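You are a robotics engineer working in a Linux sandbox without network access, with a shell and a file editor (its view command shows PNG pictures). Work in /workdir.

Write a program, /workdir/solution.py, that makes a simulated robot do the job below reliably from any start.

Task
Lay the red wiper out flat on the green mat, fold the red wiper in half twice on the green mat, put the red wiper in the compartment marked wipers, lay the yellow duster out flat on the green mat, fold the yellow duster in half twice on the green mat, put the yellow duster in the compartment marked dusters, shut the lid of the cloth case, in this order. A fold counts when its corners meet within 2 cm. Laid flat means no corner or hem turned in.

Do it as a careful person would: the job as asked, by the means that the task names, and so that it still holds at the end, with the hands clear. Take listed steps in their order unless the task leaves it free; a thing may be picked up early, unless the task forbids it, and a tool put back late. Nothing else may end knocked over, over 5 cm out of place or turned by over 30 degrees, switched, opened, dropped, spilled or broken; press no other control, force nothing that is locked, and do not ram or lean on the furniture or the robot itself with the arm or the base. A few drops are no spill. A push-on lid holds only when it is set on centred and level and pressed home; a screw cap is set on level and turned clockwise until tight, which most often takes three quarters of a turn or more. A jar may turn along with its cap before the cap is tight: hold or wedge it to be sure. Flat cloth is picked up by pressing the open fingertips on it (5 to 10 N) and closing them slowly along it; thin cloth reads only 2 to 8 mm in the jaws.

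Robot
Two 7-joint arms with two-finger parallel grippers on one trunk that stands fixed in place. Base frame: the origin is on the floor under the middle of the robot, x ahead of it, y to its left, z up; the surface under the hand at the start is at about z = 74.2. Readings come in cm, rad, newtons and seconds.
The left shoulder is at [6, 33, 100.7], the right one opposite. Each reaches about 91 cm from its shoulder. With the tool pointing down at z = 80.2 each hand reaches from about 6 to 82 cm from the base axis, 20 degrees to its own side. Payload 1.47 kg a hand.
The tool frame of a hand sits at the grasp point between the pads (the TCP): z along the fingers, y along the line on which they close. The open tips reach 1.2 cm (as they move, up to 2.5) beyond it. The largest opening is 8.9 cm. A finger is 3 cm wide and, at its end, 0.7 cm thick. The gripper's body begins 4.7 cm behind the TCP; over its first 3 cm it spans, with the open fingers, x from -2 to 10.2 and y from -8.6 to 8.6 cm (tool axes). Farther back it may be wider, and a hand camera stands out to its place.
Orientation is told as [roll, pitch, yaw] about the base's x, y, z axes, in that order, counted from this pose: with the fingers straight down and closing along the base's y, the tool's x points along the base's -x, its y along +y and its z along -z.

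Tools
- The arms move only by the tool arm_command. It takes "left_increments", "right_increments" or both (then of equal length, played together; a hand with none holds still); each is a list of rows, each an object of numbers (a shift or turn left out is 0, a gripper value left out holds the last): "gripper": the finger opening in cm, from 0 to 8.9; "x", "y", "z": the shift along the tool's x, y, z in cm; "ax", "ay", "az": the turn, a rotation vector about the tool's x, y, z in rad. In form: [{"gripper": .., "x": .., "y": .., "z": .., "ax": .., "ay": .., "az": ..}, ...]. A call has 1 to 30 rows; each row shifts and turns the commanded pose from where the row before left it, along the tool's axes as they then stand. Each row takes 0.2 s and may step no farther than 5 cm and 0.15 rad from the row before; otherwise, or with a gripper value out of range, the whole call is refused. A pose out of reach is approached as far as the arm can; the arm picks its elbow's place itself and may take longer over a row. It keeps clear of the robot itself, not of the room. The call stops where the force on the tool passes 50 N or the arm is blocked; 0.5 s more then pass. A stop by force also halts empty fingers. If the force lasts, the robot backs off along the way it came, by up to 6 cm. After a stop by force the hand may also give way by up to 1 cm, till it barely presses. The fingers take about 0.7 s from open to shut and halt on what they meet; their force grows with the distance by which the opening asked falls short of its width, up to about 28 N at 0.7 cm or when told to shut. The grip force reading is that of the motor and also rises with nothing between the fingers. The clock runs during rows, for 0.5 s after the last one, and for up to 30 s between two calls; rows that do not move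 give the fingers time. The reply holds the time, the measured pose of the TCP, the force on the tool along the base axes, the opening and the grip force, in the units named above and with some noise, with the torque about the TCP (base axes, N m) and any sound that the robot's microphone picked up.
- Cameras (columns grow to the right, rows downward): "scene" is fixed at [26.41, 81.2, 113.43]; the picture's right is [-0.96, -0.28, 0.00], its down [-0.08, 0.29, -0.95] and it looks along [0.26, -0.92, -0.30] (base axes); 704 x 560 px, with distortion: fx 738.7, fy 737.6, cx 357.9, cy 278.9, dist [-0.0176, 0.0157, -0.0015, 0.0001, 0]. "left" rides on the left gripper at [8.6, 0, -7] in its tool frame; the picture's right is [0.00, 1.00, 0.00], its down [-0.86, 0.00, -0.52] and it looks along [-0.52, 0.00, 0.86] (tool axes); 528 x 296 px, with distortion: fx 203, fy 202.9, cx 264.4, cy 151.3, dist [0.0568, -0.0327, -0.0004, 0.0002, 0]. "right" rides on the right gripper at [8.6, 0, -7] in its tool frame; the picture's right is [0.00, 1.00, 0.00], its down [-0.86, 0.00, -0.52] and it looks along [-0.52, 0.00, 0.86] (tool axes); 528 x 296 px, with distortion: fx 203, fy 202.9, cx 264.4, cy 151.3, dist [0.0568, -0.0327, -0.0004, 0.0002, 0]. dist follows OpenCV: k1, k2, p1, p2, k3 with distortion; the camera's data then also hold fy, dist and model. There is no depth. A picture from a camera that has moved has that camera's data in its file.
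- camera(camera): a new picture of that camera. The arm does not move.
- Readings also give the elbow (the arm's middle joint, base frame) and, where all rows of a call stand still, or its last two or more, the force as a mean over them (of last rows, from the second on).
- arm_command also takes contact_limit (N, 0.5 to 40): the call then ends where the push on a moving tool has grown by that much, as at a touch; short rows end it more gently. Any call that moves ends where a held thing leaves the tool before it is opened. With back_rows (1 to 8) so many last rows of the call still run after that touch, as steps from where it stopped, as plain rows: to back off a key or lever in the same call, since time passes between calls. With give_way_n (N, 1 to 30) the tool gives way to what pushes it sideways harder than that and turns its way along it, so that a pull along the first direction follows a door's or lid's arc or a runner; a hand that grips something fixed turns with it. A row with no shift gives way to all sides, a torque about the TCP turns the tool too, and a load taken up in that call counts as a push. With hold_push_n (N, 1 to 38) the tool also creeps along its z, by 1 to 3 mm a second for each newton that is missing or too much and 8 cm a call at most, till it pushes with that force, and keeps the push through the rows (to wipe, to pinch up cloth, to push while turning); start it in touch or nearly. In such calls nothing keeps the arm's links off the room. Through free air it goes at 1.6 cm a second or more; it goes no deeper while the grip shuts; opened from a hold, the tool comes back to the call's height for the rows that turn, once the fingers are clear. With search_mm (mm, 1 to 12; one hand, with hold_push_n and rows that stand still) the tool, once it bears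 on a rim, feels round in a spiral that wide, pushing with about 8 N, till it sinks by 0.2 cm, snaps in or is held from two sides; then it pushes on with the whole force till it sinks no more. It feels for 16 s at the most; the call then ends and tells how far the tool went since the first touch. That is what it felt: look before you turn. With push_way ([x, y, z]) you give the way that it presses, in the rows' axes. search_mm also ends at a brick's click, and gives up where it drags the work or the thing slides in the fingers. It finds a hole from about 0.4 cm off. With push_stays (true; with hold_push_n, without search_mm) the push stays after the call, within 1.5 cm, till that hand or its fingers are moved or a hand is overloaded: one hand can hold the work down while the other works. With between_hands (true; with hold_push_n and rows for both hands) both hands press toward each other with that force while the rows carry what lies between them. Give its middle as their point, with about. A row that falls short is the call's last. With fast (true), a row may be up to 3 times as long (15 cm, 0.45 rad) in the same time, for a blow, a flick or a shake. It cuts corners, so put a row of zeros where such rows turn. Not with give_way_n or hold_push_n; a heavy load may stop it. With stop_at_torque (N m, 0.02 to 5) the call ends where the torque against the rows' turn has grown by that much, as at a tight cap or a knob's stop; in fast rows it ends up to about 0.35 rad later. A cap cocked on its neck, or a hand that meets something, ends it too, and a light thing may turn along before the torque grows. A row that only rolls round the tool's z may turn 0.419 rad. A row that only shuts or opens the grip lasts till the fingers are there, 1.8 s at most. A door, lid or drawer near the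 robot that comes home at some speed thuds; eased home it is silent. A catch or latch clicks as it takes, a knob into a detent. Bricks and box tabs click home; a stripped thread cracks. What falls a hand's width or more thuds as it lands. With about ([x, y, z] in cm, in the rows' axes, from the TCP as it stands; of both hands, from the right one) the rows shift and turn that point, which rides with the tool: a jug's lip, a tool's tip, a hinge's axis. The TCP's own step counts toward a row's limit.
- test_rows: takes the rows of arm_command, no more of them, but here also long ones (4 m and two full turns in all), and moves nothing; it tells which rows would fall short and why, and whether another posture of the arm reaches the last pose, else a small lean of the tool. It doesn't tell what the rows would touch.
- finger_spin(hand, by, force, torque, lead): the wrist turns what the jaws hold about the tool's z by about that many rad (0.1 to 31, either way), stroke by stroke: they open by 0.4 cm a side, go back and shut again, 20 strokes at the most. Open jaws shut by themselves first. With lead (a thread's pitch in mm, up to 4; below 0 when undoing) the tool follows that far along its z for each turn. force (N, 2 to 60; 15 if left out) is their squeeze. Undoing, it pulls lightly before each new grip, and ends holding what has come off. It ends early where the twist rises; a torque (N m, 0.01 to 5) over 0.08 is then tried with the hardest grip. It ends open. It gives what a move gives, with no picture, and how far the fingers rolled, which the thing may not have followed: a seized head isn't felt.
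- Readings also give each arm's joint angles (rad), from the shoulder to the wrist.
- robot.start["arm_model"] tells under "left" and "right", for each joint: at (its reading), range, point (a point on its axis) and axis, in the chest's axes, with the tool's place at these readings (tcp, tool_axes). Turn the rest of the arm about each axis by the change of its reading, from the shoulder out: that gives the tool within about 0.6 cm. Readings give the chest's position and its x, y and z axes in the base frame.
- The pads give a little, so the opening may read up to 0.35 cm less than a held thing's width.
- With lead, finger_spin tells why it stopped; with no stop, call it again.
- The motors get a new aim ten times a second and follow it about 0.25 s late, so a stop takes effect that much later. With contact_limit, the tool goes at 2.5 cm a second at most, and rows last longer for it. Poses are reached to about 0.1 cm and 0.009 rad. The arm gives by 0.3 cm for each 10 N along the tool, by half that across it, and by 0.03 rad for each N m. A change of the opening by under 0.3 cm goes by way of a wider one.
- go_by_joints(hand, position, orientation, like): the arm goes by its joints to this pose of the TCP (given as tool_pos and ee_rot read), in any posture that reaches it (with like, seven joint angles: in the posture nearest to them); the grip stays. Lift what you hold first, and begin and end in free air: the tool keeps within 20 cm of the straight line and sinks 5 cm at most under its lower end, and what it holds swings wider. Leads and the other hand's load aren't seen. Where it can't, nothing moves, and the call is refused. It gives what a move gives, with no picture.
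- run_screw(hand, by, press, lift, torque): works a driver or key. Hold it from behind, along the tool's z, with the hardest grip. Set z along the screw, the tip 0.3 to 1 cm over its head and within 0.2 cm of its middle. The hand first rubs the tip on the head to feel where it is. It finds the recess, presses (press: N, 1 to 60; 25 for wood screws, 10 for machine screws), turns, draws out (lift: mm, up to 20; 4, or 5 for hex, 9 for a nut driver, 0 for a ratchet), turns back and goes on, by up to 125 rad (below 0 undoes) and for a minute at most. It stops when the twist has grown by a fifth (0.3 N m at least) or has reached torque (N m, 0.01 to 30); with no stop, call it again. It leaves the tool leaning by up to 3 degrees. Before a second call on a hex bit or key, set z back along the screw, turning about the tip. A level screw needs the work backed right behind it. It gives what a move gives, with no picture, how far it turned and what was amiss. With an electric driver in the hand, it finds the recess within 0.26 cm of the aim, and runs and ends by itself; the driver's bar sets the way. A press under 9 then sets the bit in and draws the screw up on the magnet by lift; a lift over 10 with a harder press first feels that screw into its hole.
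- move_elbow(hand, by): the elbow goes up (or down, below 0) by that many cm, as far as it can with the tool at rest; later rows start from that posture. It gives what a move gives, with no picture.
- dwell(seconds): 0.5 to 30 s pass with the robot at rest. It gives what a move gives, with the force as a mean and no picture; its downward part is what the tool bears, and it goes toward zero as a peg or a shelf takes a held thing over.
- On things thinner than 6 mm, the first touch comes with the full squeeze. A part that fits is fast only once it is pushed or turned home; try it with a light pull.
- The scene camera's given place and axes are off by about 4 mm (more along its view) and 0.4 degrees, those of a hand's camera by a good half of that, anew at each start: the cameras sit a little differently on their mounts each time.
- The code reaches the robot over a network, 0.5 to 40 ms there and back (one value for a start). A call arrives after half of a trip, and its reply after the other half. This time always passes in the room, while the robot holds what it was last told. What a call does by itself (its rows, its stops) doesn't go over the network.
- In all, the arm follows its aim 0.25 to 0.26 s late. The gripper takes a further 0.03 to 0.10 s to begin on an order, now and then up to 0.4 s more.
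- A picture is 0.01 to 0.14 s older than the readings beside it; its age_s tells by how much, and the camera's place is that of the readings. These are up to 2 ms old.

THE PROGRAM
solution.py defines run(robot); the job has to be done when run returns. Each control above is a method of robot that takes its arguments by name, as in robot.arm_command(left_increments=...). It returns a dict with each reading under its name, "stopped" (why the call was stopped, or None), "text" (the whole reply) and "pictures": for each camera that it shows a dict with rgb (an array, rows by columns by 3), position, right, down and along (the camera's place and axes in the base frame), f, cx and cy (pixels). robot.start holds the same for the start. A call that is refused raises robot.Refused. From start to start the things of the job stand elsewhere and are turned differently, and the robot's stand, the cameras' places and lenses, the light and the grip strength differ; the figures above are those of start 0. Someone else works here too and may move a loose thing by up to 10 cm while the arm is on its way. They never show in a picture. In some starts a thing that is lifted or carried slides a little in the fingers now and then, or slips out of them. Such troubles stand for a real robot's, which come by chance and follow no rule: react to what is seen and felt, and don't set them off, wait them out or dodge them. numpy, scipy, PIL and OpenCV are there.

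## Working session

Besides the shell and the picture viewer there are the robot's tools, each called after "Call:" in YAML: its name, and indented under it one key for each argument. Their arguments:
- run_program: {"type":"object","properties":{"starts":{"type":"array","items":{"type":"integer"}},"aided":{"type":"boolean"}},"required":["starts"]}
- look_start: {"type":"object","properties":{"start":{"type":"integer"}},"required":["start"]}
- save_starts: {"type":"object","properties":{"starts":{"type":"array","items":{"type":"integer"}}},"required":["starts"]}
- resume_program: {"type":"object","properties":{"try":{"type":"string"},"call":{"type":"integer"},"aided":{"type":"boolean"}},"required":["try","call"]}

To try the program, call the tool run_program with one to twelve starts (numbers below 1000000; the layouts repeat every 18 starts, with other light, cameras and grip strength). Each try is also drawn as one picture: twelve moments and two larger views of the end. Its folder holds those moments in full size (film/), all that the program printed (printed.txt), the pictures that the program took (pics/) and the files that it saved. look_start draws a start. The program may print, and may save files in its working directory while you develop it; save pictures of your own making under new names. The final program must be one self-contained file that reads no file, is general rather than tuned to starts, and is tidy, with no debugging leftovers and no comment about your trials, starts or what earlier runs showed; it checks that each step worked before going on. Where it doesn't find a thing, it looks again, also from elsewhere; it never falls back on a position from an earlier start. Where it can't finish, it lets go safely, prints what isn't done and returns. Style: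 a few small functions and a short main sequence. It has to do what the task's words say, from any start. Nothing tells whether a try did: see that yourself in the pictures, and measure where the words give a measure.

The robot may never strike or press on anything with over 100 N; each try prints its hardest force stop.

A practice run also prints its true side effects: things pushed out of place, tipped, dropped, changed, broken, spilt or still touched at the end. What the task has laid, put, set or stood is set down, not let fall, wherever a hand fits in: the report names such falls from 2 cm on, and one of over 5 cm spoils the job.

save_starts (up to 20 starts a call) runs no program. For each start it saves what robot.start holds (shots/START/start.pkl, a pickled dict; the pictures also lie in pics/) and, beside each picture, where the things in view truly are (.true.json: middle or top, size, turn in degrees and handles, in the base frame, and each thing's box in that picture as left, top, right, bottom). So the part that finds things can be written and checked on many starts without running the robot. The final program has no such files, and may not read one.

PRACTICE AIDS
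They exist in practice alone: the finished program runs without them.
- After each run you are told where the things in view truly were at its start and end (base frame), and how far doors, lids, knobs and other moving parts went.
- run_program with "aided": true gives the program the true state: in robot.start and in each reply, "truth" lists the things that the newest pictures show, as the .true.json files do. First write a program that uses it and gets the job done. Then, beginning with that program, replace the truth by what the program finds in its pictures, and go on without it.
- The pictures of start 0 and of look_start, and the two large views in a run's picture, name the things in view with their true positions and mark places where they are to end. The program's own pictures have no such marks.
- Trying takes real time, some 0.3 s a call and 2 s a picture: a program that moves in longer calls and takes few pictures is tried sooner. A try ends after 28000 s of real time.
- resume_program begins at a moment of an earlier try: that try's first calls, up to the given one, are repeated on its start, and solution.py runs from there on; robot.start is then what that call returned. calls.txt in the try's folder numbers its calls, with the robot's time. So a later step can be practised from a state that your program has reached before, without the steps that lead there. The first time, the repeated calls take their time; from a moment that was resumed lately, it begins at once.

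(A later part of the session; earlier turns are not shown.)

View /workdir/dev/m.png

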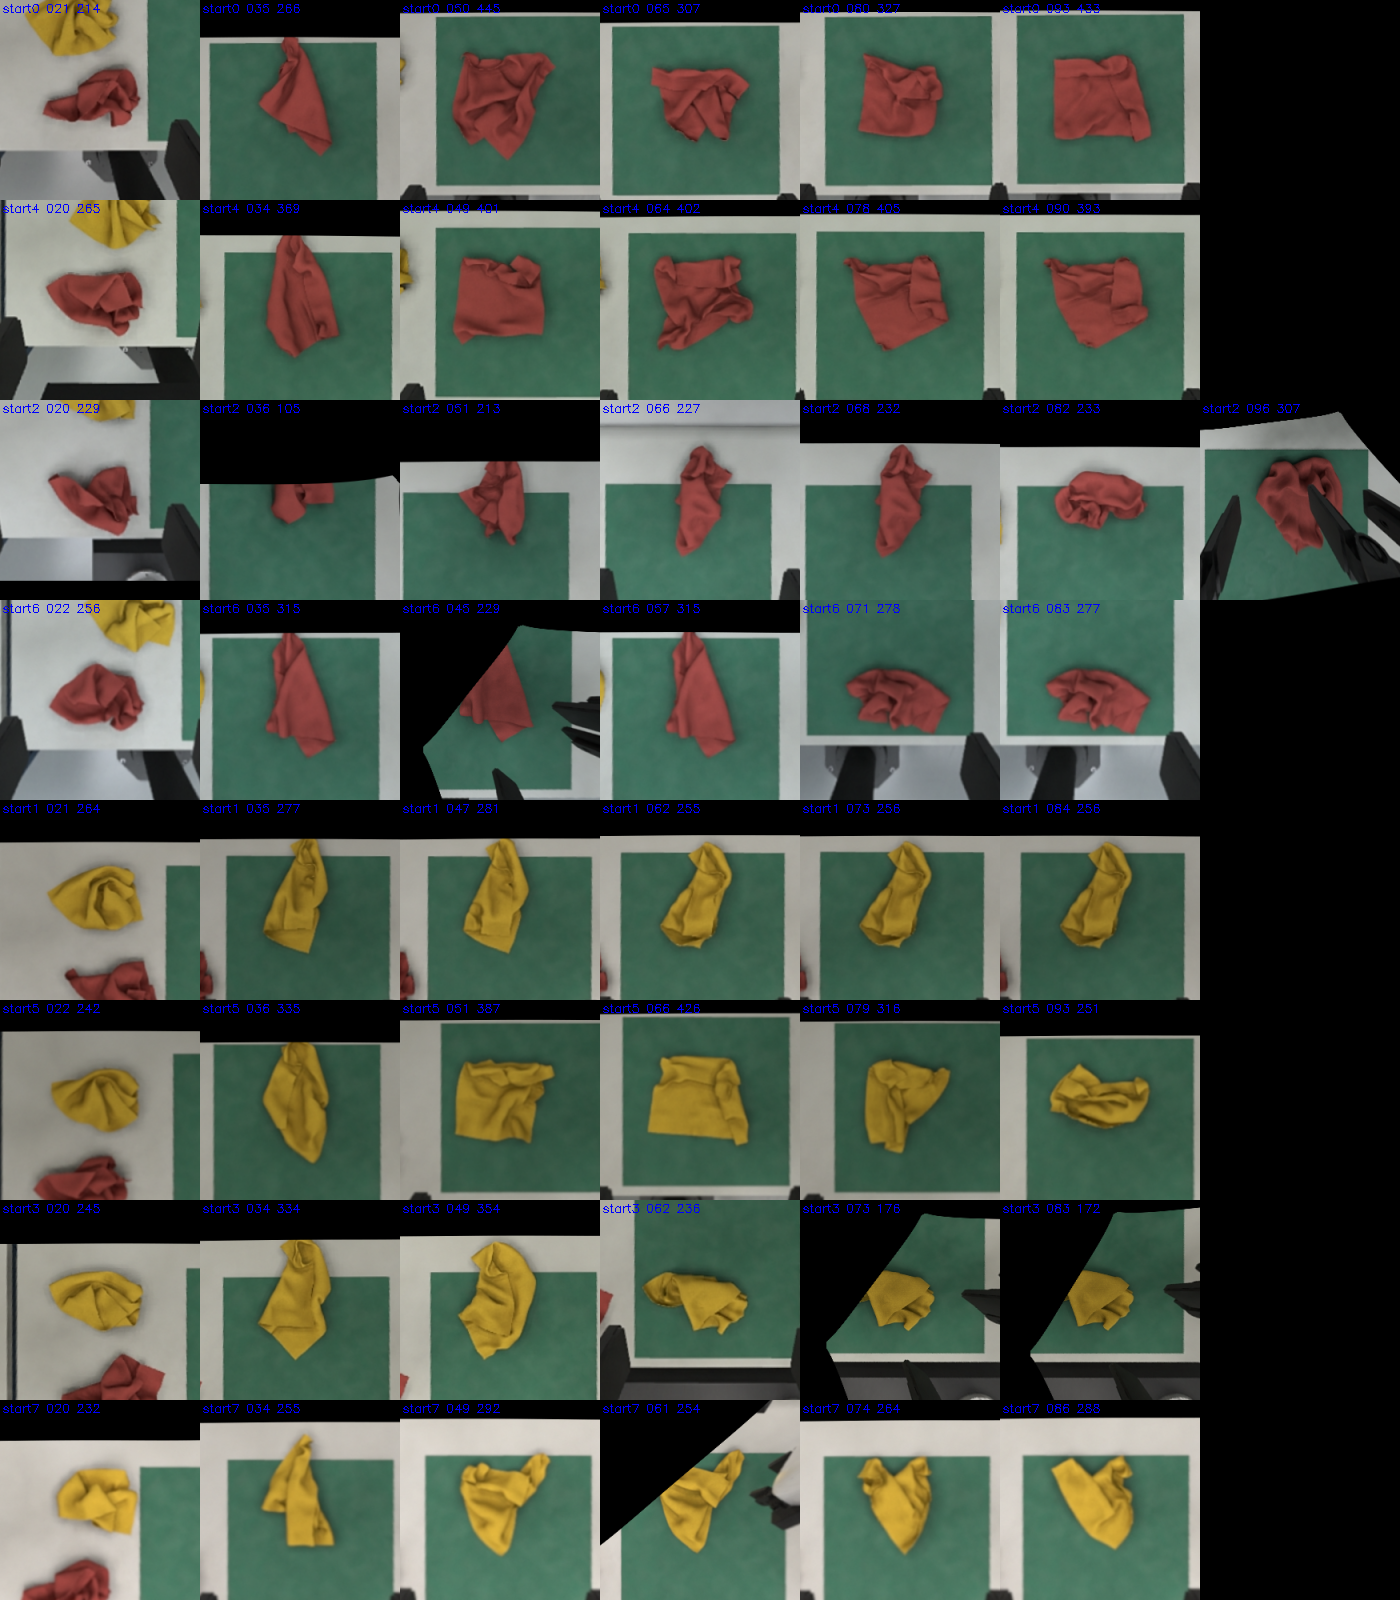

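```bash
cd /workdir && ls && wc -l dev/*.py && cat dev/p1_core.py
```

```text
__pycache__
dev
pics
runs
shots
solution.py
start0
   61 dev/base.py
   23 dev/dbg.py
   19 dev/e1.py
   23 dev/e2.py
   37 dev/e3.py
   47 dev/e4.py
   21 dev/e5.py
   60 dev/e6.py
   16 dev/kin.py
   11 dev/load.py
   15 dev/mont.py
  202 dev/p1_core.py
  111 dev/p2_case.py
  114 dev/p3_cloth.py
   10 dev/sheet.py
    7 dev/t2.py
    9 dev/t3.py
   10 dev/t_case.py
   18 dev/tops.py
   10 dev/truths.py
   23 dev/v0.py
   12 dev/v1.py
  859 total
import cv2
import numpy as np
from scipy.optimize import minimize
from scipy.spatial.transform import Rotation

HANDS = ("left", "right")
SHOULDER = {"left": np.array([6.0, 33.0, 100.7]), "right": np.array([6.0, -33.0, 100.7])}
LEAST_TURN = {"left": -0.2, "right": 0.3}   # where each wrist's full circle begins, from the arm's own direction
TOOL_DOWN = np.diag([-1.0, 1.0, -1.0])
TABLE = 74.2          # height of the work surface
TIP = 2.5             # the shut fingertips reach this far beyond the TCP
CLEAR = TABLE + 34    # TCP height that clears the open lid
CELL = 0.2            # size of a cell of the table maps
ORIGIN = np.array([10.0, -95.0])
MAP_SHAPE = (500, 880)


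class Trouble(Exception):
    """A step could not be done."""


# ---------------------------------------------------------------- geometry

def unit(v):
    return np.asarray(v, float) / max(np.linalg.norm(v), 1e-9)


def way(angle):
    return np.array([np.cos(angle), np.sin(angle)])


def bearing(v):
    return float(np.arctan2(v[1], v[0]))


def wrapped(angle):
    return (angle + np.pi) % (2 * np.pi) - np.pi


def pose(xy, z, heading, lean=(0.0, 0.0)):
    """A hand's pose: the TCP, the way its camera faces, and the way (and angle) its fingers lean."""
    return np.array([xy[0], xy[1], z, heading, lean[0], lean[1]], float)


def axes(p):
    return (Rotation.from_rotvec([p[5], -p[4], 0]) * Rotation.from_euler("z", p[3])).as_matrix() @ TOOL_DOWN


def outward(hand, xy):
    return unit(np.asarray(xy)[:2] - SHOULDER[hand][:2])


def turnable(hand, xy, heading):
    """The same heading, counted so that it lies within the wrist's range."""
    least = bearing(outward(hand, xy)) + LEAST_TURN[hand]
    return least + (heading - least) % (2 * np.pi)


def stretch(hand, p):
    """Distance from the shoulder to the wrist; the arm spans 64.8 cm."""
    along, to_shoulder = axes(p)[:, 2], SHOULDER[hand] - p[:3]
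    wrist = p[:3] - 24.7 * along + 7.6 * unit(to_shoulder - along * (to_shoulder @ along))
    return np.linalg.norm(wrist - SHOULDER[hand])


def within_reach(hand, p, limit=62.5):
    """The pose, leaning away from the shoulder as little as the arm's length demands."""
    p = p.copy()
    for _ in range(40):
        if stretch(hand, p) <= limit:
            break
        p[4:] += 0.025 * outward(hand, p)
    return p


# ---------------------------------------------------------------- seeing

def to_cells(xy):
    return (np.asarray(xy) - ORIGIN) / CELL


def from_cells(cells):
    return np.asarray(cells) * CELL + ORIGIN


class View:
    """One picture, sorted into colours, with the geometry of its camera."""

    def __init__(self, picture):
        self.camera = picture
        rgb = cv2.GaussianBlur(np.asarray(picture["rgb"], np.float32), (3, 3), 0.6) + 4
        self.rgb = rgb
        warm, cool = np.log(rgb[..., 0] / rgb[..., 1]), np.log(rgb[..., 2] / rgb[..., 1])
        pale = (np.hypot(warm, cool) < 0.22) & (rgb.min(-1) > 110)
        if pale.sum() > 2000:
            warm, cool = warm - np.median(warm[pale]), cool - np.median(cool[pale])
        self.colour = {"red": (warm > 0.27) & (cool > -0.45) & (warm > -1.2 * cool),
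                       "yellow": (cool < -0.6) & (warm > -0.25) & (warm < 0.5),
                       "green": (warm < -0.25) & (cool > -0.5) & (cool < -0.03),
                       "blue": (cool - warm > 0.18) & (cool > 0) & (warm < 0) & (rgb[..., 0] < 105),
                       "pale": (np.hypot(warm, cool) < 0.15) & (rgb.min(-1) > 80)}
        fingers = (rgb.max(-1) < 95) & (np.hypot(warm, cool) < 0.13)
        fingers = cv2.morphologyEx(fingers.astype(np.uint8), cv2.MORPH_OPEN, np.ones((5, 5)))
        _, parts = cv2.connectedComponents(fingers)
        fingers = np.isin(parts, parts[-3][parts[-3] > 0])
        self.clear = cv2.dilate(fingers.astype(np.uint8), np.ones((9, 9))) == 0

    def pixels(self, points):
        """Where points show in the picture, and whether the lens takes them in at all."""
        c = self.camera
        d = np.asarray(points, np.float32) - np.float32(c["position"])
        depth = np.maximum(d @ np.float32(c["along"]), 0.01)
        x, y = d @ np.float32(c["right"]) / depth, d @ np.float32(c["down"]) / depth
        k1, k2, p1, p2, k3 = map(float, c["dist"])
        r2 = np.minimum(x * x + y * y, 2.4)
        bend = 1 + r2 * (k1 + r2 * (k2 + r2 * k3))
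        u = c["f"] * (x * bend + 2 * p1 * x * y + p2 * (r2 + 2 * x * x)) + c["cx"]
        v = c["fy"] * (y * bend + p1 * (r2 + 2 * y * y) + 2 * p2 * x * y) + c["cy"]
        return np.stack([u, v], -1).astype(np.float32), r2 < 2.4

    def from_above(self, image, z=TABLE):
        """An image of this camera, laid on the level plane at height z as a table map."""
        xy = from_cells(np.moveaxis(np.indices(MAP_SHAPE), 0, -1))
        uv, seen = self.pixels(np.dstack([xy, np.full(MAP_SHAPE, z)]))
        uv[~seen] = -9
        return cv2.remap(np.float32(image), uv, None, cv2.INTER_LINEAR)


def largest_patch(mask):
    count, parts, stats, _ = cv2.connectedComponentsWithStats(mask.astype(np.uint8))
    return parts == 1 + np.argmax(stats[1:, cv2.CC_STAT_AREA]) if count > 1 else mask


# ---------------------------------------------------------------- moving

class Rig:
    """The two arms, moved through poses given in the base frame."""

    def __init__(self, robot):
        self.robot = robot
        self.state = robot.start

    def where(self, hand):
        place = np.array(self.state[hand + "_tool_pos"], float)
        frame = Rotation.from_euler("xyz", self.state[hand + "_ee_rot"]).as_matrix() @ TOOL_DOWN
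        lean = unit(frame[:2, 2]) * np.arccos(np.clip(-frame[2, 2], -1, 1))
        upright = Rotation.from_rotvec([-lean[1], lean[0], 0]).as_matrix() @ frame
        roll = self.state[hand + "_joint angles"][6] * (1 if hand == "left" else -1)
        rough = bearing(outward(hand, place)) + np.pi + roll
        return pose(place, place[2], rough + wrapped(bearing(-upright[:2, 0]) - rough), lean)

    def opening(self, hand):
        return self.state[hand + "_gripper_width"]

    def command(self, rows, **options):
        self.state = self.robot.arm_command(**{h + "_increments": r for h, r in rows.items()}, **options)
        return self.state["stopped"]

    def move(self, paths, speed=23.0, grip=None, **options):
        """Moves the hands together through their lists of poses; tells whether they arrived."""
        knots = {h: np.vstack([self.where(h), path]) for h, path in paths.items()}
        legs = np.abs(np.diff(np.stack(list(knots.values())), axis=1))
        beats = np.maximum(np.linalg.norm(legs[..., :3], axis=-1) / (0.2 * speed),
                           (legs[..., 3] + np.linalg.norm(legs[..., 4:], axis=-1)) / 0.145).max(0)
        clock = np.concatenate([[0], np.cumsum(np.maximum(np.ceil(beats - 1e-6), 1))])
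        rows = {}
        for hand, knot in knots.items():
            track = np.stack([np.interp(np.arange(clock[-1] + 1), clock, k) for k in knot.T], 1)
            rows[hand] = [row_between(a, b, grip) for a, b in zip(track, track[1:])]
        for first in range(0, int(clock[-1]), 30):
            if self.command({h: r[first:first + 30] for h, r in rows.items()}, **options):
                return False
        return all(np.linalg.norm(self.where(h)[:3] - k[-1, :3]) < 1.2
                   and abs(self.where(h)[3] - k[-1, 3]) < 0.2 for h, k in knots.items())

    def grip(self, hands, opening, **options):
        self.command({h: [{"gripper": opening}] for h in hands}, **options)

    def travel(self, goals, height=CLEAR, grip=None):
        """Moves empty hands up to a height, across, and down to their goals."""
        paths = {}
        for hand, goal in goals.items():
            here, there = self.where(hand), goal.copy()
            here[2], there[2] = max(here[2], height), max(goal[2], height)
            paths[hand] = [within_reach(hand, here), within_reach(hand, there), goal]
        return self.move(paths, grip=grip)

    def look(self, hand):
        return View(self.robot.camera(camera=hand)["pictures"][hand])

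    def look_down(self, hand, xy, distance, heading=np.pi, height=CLEAR):
        """Brings the hand's camera over a spot of the table and takes a picture."""
        goal = pose(xy + 5.7 * way(heading), TABLE + distance - 9.5, turnable(hand, xy, heading), -0.35 * way(heading))
        self.travel({hand: within_reach(hand, goal)}, height, grip=8.9)
        return self.look(hand)


def row_between(a, b, grip):
    frame = axes(a)
    step = [*(frame.T @ (b[:3] - a[:3])), *Rotation.from_matrix(frame.T @ axes(b)).as_rotvec()]
    row = dict(zip(("x", "y", "z", "ax", "ay", "az"), map(float, step)))
    return row if grip is None else {**row, "gripper": grip}
```

```bash
cd /workdir && cat dev/p2_case.py dev/p3_cloth.py dev/dbg.py dev/e6.py
```

```text
# ---------------------------------------------------------------- the case

CASE_HALF = np.array([9.7, 19.2])   # half its depth (front to hinge) and half its length
CASE_HEIGHT = 4.5
HINGE = np.array([9.9, 4.7])        # from the middle of the foot: backward, up
LID = 20.4
LID_OPEN = np.radians(110)


def on_case(case, points):
    """Points (toward the hinge, along it, up) of a case at (x, y, turn), in the base frame."""
    points = np.asarray(points, float)
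    back, side = way(case[2]), way(case[2] + np.pi / 2)
    return np.concatenate([case[:2] + points[..., :1] * back + points[..., 1:2] * side,
                           TABLE - 0.1 + points[..., 2:]], -1)


def on_lid(angle, out, side):
    return np.array([HINGE[0] - out * np.cos(angle), side, HINGE[1] + out * np.sin(angle)])


def case_faces(angle):
    """The outlines of the case's foot, walls and lid, in its own frame."""
    ring = np.array([[-1, -1], [-1, 1], [1, 1], [1, -1]]) * CASE_HALF
    faces = [[[*p, 0] for p in ring]]
    faces += [[[*a, 0], [*b, 0], [*b, CASE_HEIGHT], [*a, CASE_HEIGHT]] for a, b in zip(ring, np.roll(ring, 1, 0))]
    faces += [[on_lid(angle, out, side * CASE_HALF[1]) for out, side in ((0, -1), (0, 1), (LID, 1), (LID, -1))]]
    faces = np.array(faces, float)
    share = np.linspace(0, 1, 6, endpoint=False)[:, None]
    return (faces[:, :, None] * (1 - share) + np.roll(faces, -1, 1)[:, :, None] * share).reshape(len(faces), -1, 3)


def case_evidence(view):
    """+1 where the picture shows the case or what lies in it, -1 where it shows something else."""
    blue = cv2.morphologyEx(view.colour["blue"].astype(np.uint8), cv2.MORPH_OPEN, np.ones((3, 3)))
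    outlines, _ = cv2.findContours(blue, cv2.RETR_EXTERNAL, cv2.CHAIN_APPROX_SIMPLE)
    solid = cv2.drawContours(np.zeros_like(blue), outlines, -1, 1, -1) > 0
    other = view.colour["pale"] | view.colour["green"]
    return (np.where(solid, 1, np.where(other, -1, 0)) * view.clear).astype(np.float32)


def case_match(case, views, evidence, angle=LID_OPEN):
    """How well a case standing there agrees with the pictures; 1 at best."""
    faces = on_case(case, case_faces(angle))
    agreed = total = 0.0
    for view, signs in zip(views, evidence):
        drawn = np.zeros(signs.shape, np.uint8)
        for outline in view.pixels(faces)[0]:
            cv2.fillPoly(drawn, [np.int32(np.clip(outline, -2000, 2000) * 16)], 255, cv2.LINE_AA, 4)
        agreed += cv2.sumElems(drawn * signs)[0] / 255
        total += cv2.sumElems(drawn * np.abs(signs))[0] / 255
    return agreed, total


def rough_cases(views, evidence):
    """The few best places for the case, from a coarse search of the whole table."""
    body = [[a, b, 2.0] for a in (-8, 0, 8) for b in (-17, -8, 0, 8, 17)]
    lid = [on_lid(LID_OPEN, out, b) for out in (9, 18) for b in (-17, -8, 0, 8, 17)]
    spots = np.array(body + lid)
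    maps = {z: sum(v.from_above(e, TABLE + z) for v, e in zip(views, evidence)) for z in set(spots[:, 2])}
    places = np.stack(np.meshgrid(np.arange(34, 86, 1.5), np.arange(-70, 30, 1.5)), -1).reshape(-1, 2)
    found = []
    for turn in np.radians(np.arange(0, 360, 10)):
        offsets = on_case(np.array([0, 0, turn]), spots)[:, :2]
        score = sum(maps[z][tuple(np.int32(to_cells(places + d)).T)] for d, z in zip(offsets, spots[:, 2]))
        found.append((score.max(), np.array([*places[score.argmax()], turn])))
    return [case for _, case in sorted(found, key=lambda f: -f[0])[:5]]


def fit_case(views, guess=None):
    """The case's (x, y, turn), and the share of its outline's area that the pictures bear out."""
    evidence = [case_evidence(v) for v in views]
    guesses = rough_cases(views, evidence) if guess is None else [guess]
    case = max(guesses, key=lambda c: case_match(c, views, evidence)[0])
    for size in (3.0, 0.8):
        simplex = case + np.vstack([np.zeros(3), np.diag([size, size, size / 20])])
        case = minimize(lambda c: -case_match(c, views, evidence)[0], case, method="Nelder-Mead",
                        options={"initial_simplex": simplex, "xatol": 0.03, "fatol": 5}).x
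    agreed, total = case_match(case, views, evidence)
    return case, agreed / max(total, 3000)


def find_mat(views):
    """The middle and the half sizes of the green mat."""
    green = sum(v.from_above(v.colour["green"]) for v in views) > 0.6
    green = cv2.morphologyEx(green.astype(np.uint8), cv2.MORPH_OPEN, np.ones((7, 7)))
    points = from_cells(np.argwhere(green))
    if len(points) * CELL ** 2 < 300:
        return None
    low, high = np.percentile(points, 0.1, axis=0), np.percentile(points, 99.9, axis=0)
    return (low + high) / 2, (high - low) / 2


def carry_case(rig, case, goal, by_way_of):
    """Lifts the case a little by its divider, turns it over a free spot and sets it down at the goal."""
    spots = [c[:2] + 2.0 * way(c[2]) for c in (case, goal)]
    first, last = (turnable("right", spot, c[2]) for spot, c in zip(spots, (case, goal)))
    low, high = TABLE + 4.4, TABLE + 5.7
    path = [within_reach("right", p, 63.5) for p in (
        pose(spots[0], TABLE + 10, first), pose(spots[0], low, first), pose(spots[0], high, first),
        pose(by_way_of, high, first), pose(by_way_of, high, last), pose(spots[1], high, last),
        pose(spots[1], low - 0.2, last), pose(spots[1], TABLE + 12, last))]
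    rig.travel({"right": path[0]}, grip=2.6)
    rig.move({"right": path[1:2]}, speed=10)
    rig.grip(["right"], 0)
    rig.move({"right": path[2:6]}, speed=15)
    rig.move({"right": path[6:7]}, speed=4)
    rig.grip(["right"], 2.0)
    rig.move({"right": path[7:]})


# ---------------------------------------------------------------- cloth: seeing

class Outline:
    """The outline of a cloth on the table, seen from above."""

    def __init__(self, view, colour, least_y):
        cover = view.from_above(view.colour[colour], TABLE + 0.3) > 0.5
        cover[:, :int(to_cells([0, least_y])[1])] = False
        cover = largest_patch(cv2.morphologyEx(cover.astype(np.uint8), cv2.MORPH_OPEN, np.ones((3, 3))) > 0)
        self.cover = cover
        self.area = cover.sum() * CELL ** 2
        if self.area < 40:
            self.whole = False
            return
        hidden = view.from_above(view.clear, TABLE + 0.3) < 0.5
        self.whole = not (hidden & (cv2.dilate(cover.astype(np.uint8), np.ones((3, 3))) > 0)).any()
        edge = max(cv2.findContours(cover.astype(np.uint8), cv2.RETR_EXTERNAL, cv2.CHAIN_APPROX_NONE)[0], key=len)
        self.edge = from_cells(edge[:, 0, ::-1])
        self.middle = from_cells(np.argwhere(cover).mean(0))

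    def inward(self, point, radius=6.0):
        """The direction from a point of the outline into the cloth."""
        body = from_cells(np.argwhere(self.cover)) - point
        return unit(body[np.linalg.norm(body, axis=1) < radius].mean(0))

    def farthest_from(self, point):
        return self.edge[np.linalg.norm(self.edge - point, axis=1).argmax()]

    def side_from(self, point, sense, tolerance=0.8):
        """The far end of the straight stretch of outline that starts at a point."""
        first = np.linalg.norm(self.edge - point, axis=1).argmin()
        run = np.roll(self.edge, -first, 0)
        run = (run if sense > 0 else np.roll(run[::-1], 1, 0))[:len(run) // 2]
        last = 20
        for end in range(20, len(run), 2):
            chord = unit(run[end] - run[5])
            off = (run[5:end] - run[5]) @ [-chord[1], chord[0]]
            if np.abs(off).max() > tolerance:
                break
            last = end
        chord = unit(run[last] - run[5])
        off = np.abs((run[5:last] - run[5]) @ [-chord[1], chord[0]])
        return run[5 + off.argmax()] if off.max() > 0.7 * tolerance and off.argmax() > 0.75 * len(off) else run[last]

    def normal(self, a, b):
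        """The unit vector across the side from a to b, into the cloth."""
        across = unit([a[1] - b[1], b[0] - a[0]])
        return across if across @ (self.middle - a) > 0 else -across

    def box(self):
        """The corners of the smallest rectangle round the cloth."""
        return np.array(cv2.boxPoints(cv2.minAreaRect(np.float32(self.edge))), float)


# ---------------------------------------------------------------- cloth: handling

PINCH_Z = TABLE + TIP + 0.5


def pinch(rig, goals, opening=4.4, force=7.0, height=TABLE + 14):
    """Presses the open fingertips on the cloth and shuts them; tells whether every hand holds cloth."""
    goals = {h: within_reach(h, p, 63.8) for h, p in goals.items()}
    if not rig.travel({h: p + [0, 0, 6, 0, 0, 0] for h, p in goals.items()}, height, grip=opening):
        log('travel short')
    rig.move({h: [p] for h, p in goals.items()}, speed=15)
    rows = [{}, {}] + [{"gripper": float(w), "x": 0.002} for w in np.linspace(opening, 0, int(opening / 0.4) + 1)[1:]]
    rig.command({h: rows for h in goals}, hold_push_n=force)
    log('  grip', [rig.state[h + '_grip_force'] for h in goals])
    rig.move({h: [p + [0, 0, 2.5, 0, 0, 0]] for h, p in goals.items()}, speed=5, grip=0)
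    log('  grip', [rig.state[h + '_grip_force'] for h in goals])
    return holding(rig, goals)


def holding(rig, hands):
    return all(0.1 < rig.opening(h) < 2.5 for h in hands)


def let_go(rig, hands, opening=4.4):
    rig.grip(hands, opening)
    rig.move({h: [within_reach(h, rig.where(h) + [0, 0, 8, 0, 0, 0])] for h in hands})


def carry(rig, paths, speed=20.0):
    """Moves hands that hold cloth; tells whether they arrived and still hold it."""
    paths = {h: [within_reach(h, p) for p in path] for h, path in paths.items()}
    return rig.move(paths, speed, grip=0) and holding(rig, paths)


def drag_out(rig, hand, start, end, length=42.0):
    """Lifts the held cloth till it hangs free and lays it down stretched, from start to end."""
    here, top, low = rig.where(hand), TABLE + TIP + length, TABLE + TIP + 1.0
    heading = turnable(hand, end, np.pi)
    path = [pose(here, TABLE + 25, here[3]), pose(start, top, heading)]
    path += [pose(start + (end - start) * s, top + (low - top) * s, heading) for s in (0.25, 0.5, 0.75, 1)]
    done = carry(rig, {hand: path})
    let_go(rig, [hand])
    return done


def lay_out(rig, start, end, span, length=33.0):
    """Lifts the cloth by both hands, turns its held side square to the way from start to end, and lays it down."""
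    here = {h: rig.where(h) for h in HANDS}
    centre, first_span = (here["left"] + here["right"])[:2] / 2, np.linalg.norm((here["left"] - here["right"])[:2])
    first = bearing(here["left"] - here["right"])
    turn = wrapped(np.pi / 2 - first)
    top, low = TABLE + TIP + length, TABLE + TIP + 0.8
    stages = [(centre, TABLE + 16, 0)] + [(centre + (start - centre) * s, TABLE + 16 + (top - TABLE - 16) * min(1, 1.5 * s), s) for s in (0.33, 0.67, 1)]
    stages += [(start + (end - start) * s, top + (low - top) * s, 1) for s in (0.25, 0.5, 0.75, 1)]
    paths = {h: [pose(xy + side * (first_span + (span - first_span) * s) / 2 * way(first + turn * s), z, here[h][3] + turn * s)
                 for xy, z, s in stages] for h, side in zip(HANDS, (1, -1))}
    done = carry(rig, paths)
    return done


import os, time, pickle
START = int(os.getcwd().split('start')[-1].split('_')[0]) if 'start' in os.getcwd() else -1
def log(*a):
    with open('log.txt', 'a') as f:
        print(*[np.round(x, 2).tolist() if isinstance(x, (np.ndarray, float, np.floating)) else x for x in a], file=f)
class Spy:
    def __init__(self, robot):
        self.r = robot; self.start = robot.start; self.Refused = robot.Refused; self.n = 0; self.truth = {}; self.note(robot.start); self.t0=time.time()
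    def note(self, r):
        for t in r.get('truth') or []: self.truth[t['name']] = t
    def __getattr__(self, name):
        def call(**kw):
            r = getattr(self.r, name)(**kw); self.n += 1; self.note(r)
            if name == 'camera':
                import glob
                log(f'#{self.n} pic', sorted(glob.glob('pics/*.png'))[-1:])
            elif 'time_s' in r:
                hs = [h for h in HANDS if h + '_increments' in kw or kw.get('hand') == h] or HANDS
                log(f"#{self.n} t={r['time_s']} real={time.time()-self.t0:.0f}", *[f"{h[0]}:{r[h+'_tool_pos']} f={r[h+'_ft_force']} w={r[h+'_gripper_width']} j7={r[h+'_joint angles'][6]}" for h in hs], str(r['stopped'] or '')[:110], *[l for l in r['text'].split('\n') if 'sound' in l or 'short' in l or 'heard' in l])
            return r
        return call
def rest(hand, mat):
    xy = np.array([min(mat[0] - 8, 45), mat[1] + (40 if hand == 'left' else -38)])
    return pose(xy, CLEAR + 2, turnable(hand, xy, np.pi))

def setup(robot):
    robot = Spy(robot); rig = Rig(robot)
    views = [View(robot.start['pictures'][h]) for h in HANDS]
    rig.travel({'left': rest('left', [50, 0])})
    for y in (-5, -35):
        views.append(rig.look_down('right', np.array([64., y]), 54))
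    case, q = fit_case(views)
    mat, half = find_mat(views)
    log('case', case, q, 'mat', mat, half)
    park = np.array([*(mat + [-2, -47]), -np.pi/2])
    carry_case(rig, case, park, mat + [0, -35])
    rig.travel({'right': rest('right', mat)})
    return robot, rig, mat

def run(robot):
    robot, rig, mat = setup(robot)
    colour = ['red', 'yellow'][START % 2]
    offset = [0, np.pi/2][START // 2 % 2]
    def see(xy, d=50):
        if np.linalg.norm(rig.where('right')[:3] - rest('right', mat)[:3]) > 3: rig.travel({'right': rest('right', mat)}, TABLE+14)
        v = rig.look_down('left', np.array(xy), d, height=TABLE+14); o = Outline(v, colour, mat[1]-33); log('outline', o.area, o.whole, o.middle, np.linalg.norm(np.diff(o.box()[:3],axis=0),axis=1)); return o
    o = see(mat + [4, 38])
    c = np.array([np.clip(53, mat[0]-4, mat[0]+4), np.clip(0, mat[1]-3, mat[1]+2)])
    for attempt in range(3):
        tip = o.farthest_from(o.middle); n = o.inward(tip); xy = tip + 4*n
        hd = min([turnable('left', xy, bearing(n)+a) for a in (np.pi/2, -np.pi/2)], key=lambda h: abs(h-np.pi))
        end = c + [22, 0]
        if pinch(rig, {'left': pose(xy, PINCH_Z, hd)}, 5.2) and drag_out(rig, 'left', c + [-13, 0], end): break
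        let_go(rig, ['left']); o = see(o.middle)
    for k in range(4):
        o = see(c + [3, 0])
        sides = np.linalg.norm(np.diff(o.box()[:3],axis=0),axis=1)
        if o.area > .93*sides.prod() and sides.min() > 24: break
        a = o.farthest_from(end)
        b = max([o.side_from(a, s) for s in (1, -1)], key=lambda p: np.linalg.norm(p-a))
        u, n = unit(b-a), o.normal(a, b); length = np.linalg.norm(b-a)
        log('side', a, b, length)
        if length < 17: b = a + 17*u; b = o.edge[np.linalg.norm(o.edge-b, axis=1).argmin()]; u, n = unit(b-a), o.normal(a, b); length = np.linalg.norm(b-a)
        along, across = (2.0, 2.8) if offset == 0 else (2.8, 2.0)
        spots = sorted([a + along*u + across*n, b - (along if length > 22 else 0.5)*u + across*n], key=lambda p: -p[1])
        gap = spots[0]-spots[1]; phi = wrapped(bearing(gap) - np.pi/2); span = np.linalg.norm(gap)
        goals = {}
        for h, xy, sg in zip(HANDS, spots, (1, -1)):
            hd = np.pi + phi + sg*(np.pi/2 - offset)
            az = bearing(outward(h, xy))
            if abs(hd - az - np.pi) > 2.9:
                hd = hd - sg*np.pi if span > 20 else az + np.pi + sg*2.9
            goals[h] = pose(xy, PINCH_Z, hd)
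        if not pinch(rig, goals):
            log('pinch failed'); let_go(rig, HANDS); continue
        end = c + [13, 0]
        log('laid', lay_out(rig, c + [-15, 0], end, span + (0 if offset == 0 else -0.5)))
        rig.look('left'); 
        let_go(rig, HANDS)
    else:
        see(c + [3, 0])
```

```bash
cd /workdir && ls runs/ | tail -30 && ls runs/007_start0 runs/007_start0/film runs/007_start0/pics && cat runs/007_start0/log.txt | cut -c1-220 | tail -70
```

```text
004_start4
004_start5
004_start6
004_start9
005_start0
005_start1
005_start16
005_start2
005_start3
005_start4
005_start5
005_start7
006_start1
006_start109
006_start127
006_start145
006_start163
006_start19
006_start37
006_start55
006_start73
006_start91
007_start0
007_start1
007_start2
007_start3
007_start4
007_start5
007_start6
007_start7
runs/007_start0:
calls.txt
film
film.png
log.txt
pics
printed.txt
solution.py

runs/007_start0/film:
00_0s.png
01_11s.png
02_28s.png
03_52s.png
04_65s.png
05_81s.png
06_93s.png
07_108s.png
08_122s.png
09_150s.png
10_173s.png
11_190s.png

runs/007_start0/pics:
000_left.json
000_left.png
000_right.json
000_right.png
000_scene.json
000_scene.png
005_right.json
005_right.png
007_right.json
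007_right.png
021_left.json
021_left.png
035_left.json
035_left.png
044_left.json
044_left.png
050_left.json
050_left.png
059_left.json
059_left.png
065_left.json
065_left.png
074_left.json
074_left.png
080_left.json
080_left.png
087_left.json
087_left.png
093_left.json
093_left.png
#23 t=61.7 real=151 l:[76.83, -12.11, 77.81] f=[0.3, 0.5, -1.0] w=4.37 j7=0.731 
#24 t=62.6 real=152 l:[76.77, -12.0, 85.84] f=[0.8, 0.4, -0.5] w=4.37 j7=0.717 
#25 t=65.3 real=155 l:[52.12, -12.4, 114.51] f=[1.1, 0.2, 0.0] w=8.87 j7=0.901 
#26 pic ['pics/035_left.png']
outline 266.08 False [65.95, -15.62] [15.15, 30.74]
side [52.2, -21.6] [57.4, -15.4] 8.09
#27 t=70.2 real=161 l:[64.25, -9.94, 83.16] f=[-0.2, 0.6, -0.6] w=4.37 j7=1.562 r:[55.74, -21.71, 83.19] f=[0.5, 0.6, -0.4] w=4.4 j7=2.496 
#28 t=71.1 real=163 l:[64.49, -10.31, 77.32] f=[-0.5, -0.2, 0.5] w=4.37 j7=1.559 r:[55.66, -21.77, 77.18] f=[-0.2, -0.1, 1.1] w=4.4 j7=2.513 
#29 t=80.8 real=212 l:[64.57, -10.3, 76.87] f=[-4.6, 3.1, 6.8] w=0.32 j7=1.559 r:[55.85, -21.71, 76.89] f=[-0.6, 0.0, 5.6] w=0.79 j7=2.512 
  grip [12.2, 18.9]
#30 t=82.0 real=218 l:[64.46, -10.15, 79.19] f=[0.2, 0.3, -0.4] w=0.25 j7=1.557 r:[55.44, -21.79, 79.28] f=[0.0, -0.3, 0.2] w=0.3 j7=2.515 
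  grip [11.3, 5.0]
#31 t=87.7 real=243 l:[67.76, -4.65, 77.69] f=[0.6, -1.1, 2.2] w=0.25 j7=2.089 r:[67.64, -19.27, 77.7] f=[0.2, -0.1, 0.3] w=0.3 j7=1.831 
laid True
#32 pic ['pics/044_left.png']
#33 t=88.8 real=248 l:[67.74, -4.54, 77.56] f=[0.0, -0.7, 0.1] w=4.4 j7=2.091 r:[67.63, -19.3, 77.63] f=[0.7, -0.1, -0.2] w=4.41 j7=1.831 
#34 t=89.7 real=250 l:[67.84, -4.76, 85.48] f=[1.4, 0.0, -0.1] w=4.4 j7=2.096 r:[67.44, -19.5, 85.7] f=[-0.1, -0.7, -1.1] w=4.43 j7=1.817 
#35 t=93.0 real=254 r:[45.09, -52.02, 109.86] f=[0.0, 0.6, 0.5] w=4.43 j7=-0.44 
#36 t=96.5 real=257 l:[51.77, -11.87, 114.8] f=[0.3, 0.5, 1.4] w=8.89 j7=0.897 
#37 pic ['pics/050_left.png']
outline 445.16 True [59.38, -9.1] [27.5, 22.19]
side [44.6, -10.8] [53.0, -17.0] 10.44
#38 t=101.5 real=263 l:[47.55, -9.28, 83.18] f=[0.5, -1.3, -0.3] w=4.45 j7=2.85 r:[60.55, -15.18, 83.53] f=[0.1, -0.1, 0.2] w=4.43 j7=0.867 
#39 t=102.8 real=266 l:[47.67, -8.95, 77.18] f=[0.4, 0.1, 1.0] w=4.45 j7=2.841 r:[60.72, -15.07, 77.11] f=[0.0, -0.9, 0.2] w=4.43 j7=0.888 
#40 t=108.1 real=290 l:[48.06, -8.93, 76.86] f=[2.4, 1.6, 7.6] w=0.24 j7=2.843 r:[60.89, -15.06, 76.93] f=[1.1, 0.3, 5.6] w=0.35 j7=0.895 
  grip [27.6, 28.1]
#41 t=109.2 real=297 l:[47.22, -9.14, 79.11] f=[1.3, 0.3, 0.1] w=0.24 j7=2.836 r:[60.42, -15.38, 79.25] f=[-0.4, 0.6, 0.3] w=0.35 j7=0.866 
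  grip [28.3, 27.4]
#42 t=115.5 real=329 l:[67.68, -5.07, 77.77] f=[0.7, 0.8, 0.9] w=0.24 j7=1.499 r:[67.64, -19.12, 77.49] f=[-0.8, 0.4, 2.8] w=0.35 j7=1.901 
laid True
#43 pic ['pics/059_left.png']
#44 t=117.4 real=337 l:[67.75, -4.99, 77.64] f=[0.1, 0.3, 0.2] w=4.4 j7=1.497 r:[67.62, -19.15, 77.46] f=[0.1, -0.4, -1.0] w=4.35 j7=1.901 
#45 t=118.5 real=340 l:[67.79, -5.0, 85.6] f=[0.5, 0.7, 0.7] w=4.4 j7=1.496 r:[67.7, -19.06, 85.49] f=[0.2, -0.3, -0.1] w=4.35 j7=1.88 
#46 t=121.7 real=343 r:[44.89, -51.96, 110.32] f=[0.7, -0.3, -0.2] w=4.35 j7=-0.454 
#47 t=124.6 real=346 l:[51.8, -11.88, 114.76] f=[0.7, 0.7, -0.4] w=8.88 j7=0.881 
#48 pic ['pics/065_left.png']
outline 307.44 True [61.65, -15.17] [18.09, 24.22]
side [51.6, -22.0] [61.2, -24.2] 9.85
#49 t=130.2 real=352 l:[54.27, -19.68, 87.82] f=[0.2, -0.3, 0.4] w=4.35 j7=2.834 r:[67.67, -22.54, 85.75] f=[-0.8, -0.1, -0.7] w=4.35 j7=0.635  left hand out of reach, approached as far as the arm can: row 19 (row 19: th
travel short
#50 t=131.8 real=355 l:[54.17, -19.61, 80.57] f=[0.3, -0.6, 0.4] w=4.35 j7=2.836 r:[67.65, -22.34, 79.2] f=[0.3, 1.1, 0.4] w=4.35 j7=0.719  left hand out of reach, approached as far as the arm can: row 3 (row 3: the arm 
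#51 t=142.2 real=396 l:[54.25, -20.08, 77.05] f=[-1.2, -0.7, 6.7] w=0.38 j7=2.834 r:[67.79, -22.37, 76.88] f=[1.7, -0.3, 5.8] w=0.27 j7=0.733 
  grip [4.0, 3.0]
#52 t=143.6 real=403 l:[54.09, -19.59, 77.63] f=[-0.4, 0.2, 0.8] w=0.25 j7=2.843 r:[67.54, -22.39, 78.3] f=[0.4, -0.7, 0.3] w=0.21 j7=0.721  left hand out of reach, approached as far as the arm can: row 2 (row 2: the arm
  grip [28.1, 27.9]
#53 t=149.8 real=435 l:[67.82, -4.82, 77.74] f=[-0.5, 0.8, 2.3] w=0.25 j7=1.225 r:[67.62, -18.98, 77.49] f=[-0.6, 0.6, 1.6] w=0.21 j7=2.149 
laid True
#54 pic ['pics/074_left.png']
#55 t=151.0 real=440 l:[67.72, -4.9, 77.67] f=[0.2, 0.3, -0.3] w=4.33 j7=1.227 r:[67.65, -19.02, 77.43] f=[0.2, -0.4, 0.4] w=4.36 j7=2.147 
#56 t=152.0 real=443 l:[67.75, -4.83, 85.54] f=[-0.1, -0.5, -0.4] w=4.33 j7=1.229 r:[67.75, -18.79, 85.47] f=[-0.4, -0.3, -0.8] w=4.41 j7=2.098 
#57 t=155.3 real=446 r:[45.07, -52.19, 110.3] f=[-0.9, 1.0, 0.1] w=4.41 j7=-0.04 
#58 t=157.8 real=448 l:[52.14, -12.13, 114.61] f=[0.3, -0.2, 0.8] w=8.87 j7=0.864 
#59 pic ['pics/080_left.png']
outline 327.76 True [59.31, -11.93] [19.79, 20.06]
side [51.4, -2.2] [50.4, -18.2] 16.03
#60 t=162.0 real=454 l:[54.05, -4.34, 83.23] f=[-0.4, 0.1, -0.3] w=4.42 j7=2.122 r:[53.58, -18.39, 83.1] f=[0.3, -0.5, 0.0] w=4.41 j7=1.634 
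#61 t=163.1 real=456 l:[54.08, -4.36, 77.2] f=[-0.2, 0.7, 0.6] w=4.42 j7=2.11 r:[53.7, -18.37, 77.29] f=[-0.1, -0.1, 1.0] w=4.36 j7=1.545 
#62 t=173.4 real=503 l:[54.08, -4.57, 76.88] f=[-3.8, -0.8, 7.9] w=0.31 j7=2.107 r:[53.95, -18.3, 77.11] f=[2.4, 0.5, 6.6] w=0.39 j7=1.524 
  grip [11.5, 9.7]
#63 t=174.5 real=511 l:[54.32, -4.06, 79.23] f=[0.6, 0.1, 0.4] w=0.31 j7=2.112 r:[53.35, -18.56, 79.27] f=[-0.3, 0.4, -0.3] w=0.39 j7=1.566 
  grip [11.4, 8.9]
#64 t=180.2 real=542 l:[67.53, -4.87, 77.35] f=[-0.5, -0.3, -0.5] w=0.31 j7=2.091 r:[67.89, -19.05, 77.81] f=[-0.9, -1.2, 6.9] w=0.38 j7=1.419 
laid True
#65 pic ['pics/087_left.png']
#66 t=182.1 real=550 l:[67.53, -4.88, 77.36] f=[0.7, -0.5, -0.2] w=4.43 j7=2.091 r:[67.84, -19.09, 77.92] f=[0.3, 0.5, 0.1] w=4.35 j7=1.415 
#67 t=183.1 real=553 l:[67.48, -4.73, 85.34] f=[0.8, 0.9, -1.3] w=4.43 j7=2.094 r:[67.85, -18.97, 85.17] f=[0.5, 1.4, -0.5] w=4.35 j7=1.442 
#68 t=186.4 real=557 r:[44.77, -52.19, 110.38] f=[-0.5, -0.1, -0.1] w=4.35 j7=-0.227 
#69 t=189.9 real=560 l:[51.93, -12.1, 114.88] f=[-0.2, 0.4, 0.6] w=8.85 j7=0.867 
#70 pic ['pics/093_left.png']
outline 433.08 True [58.87, -13.83] [21.6, 24.0]
```

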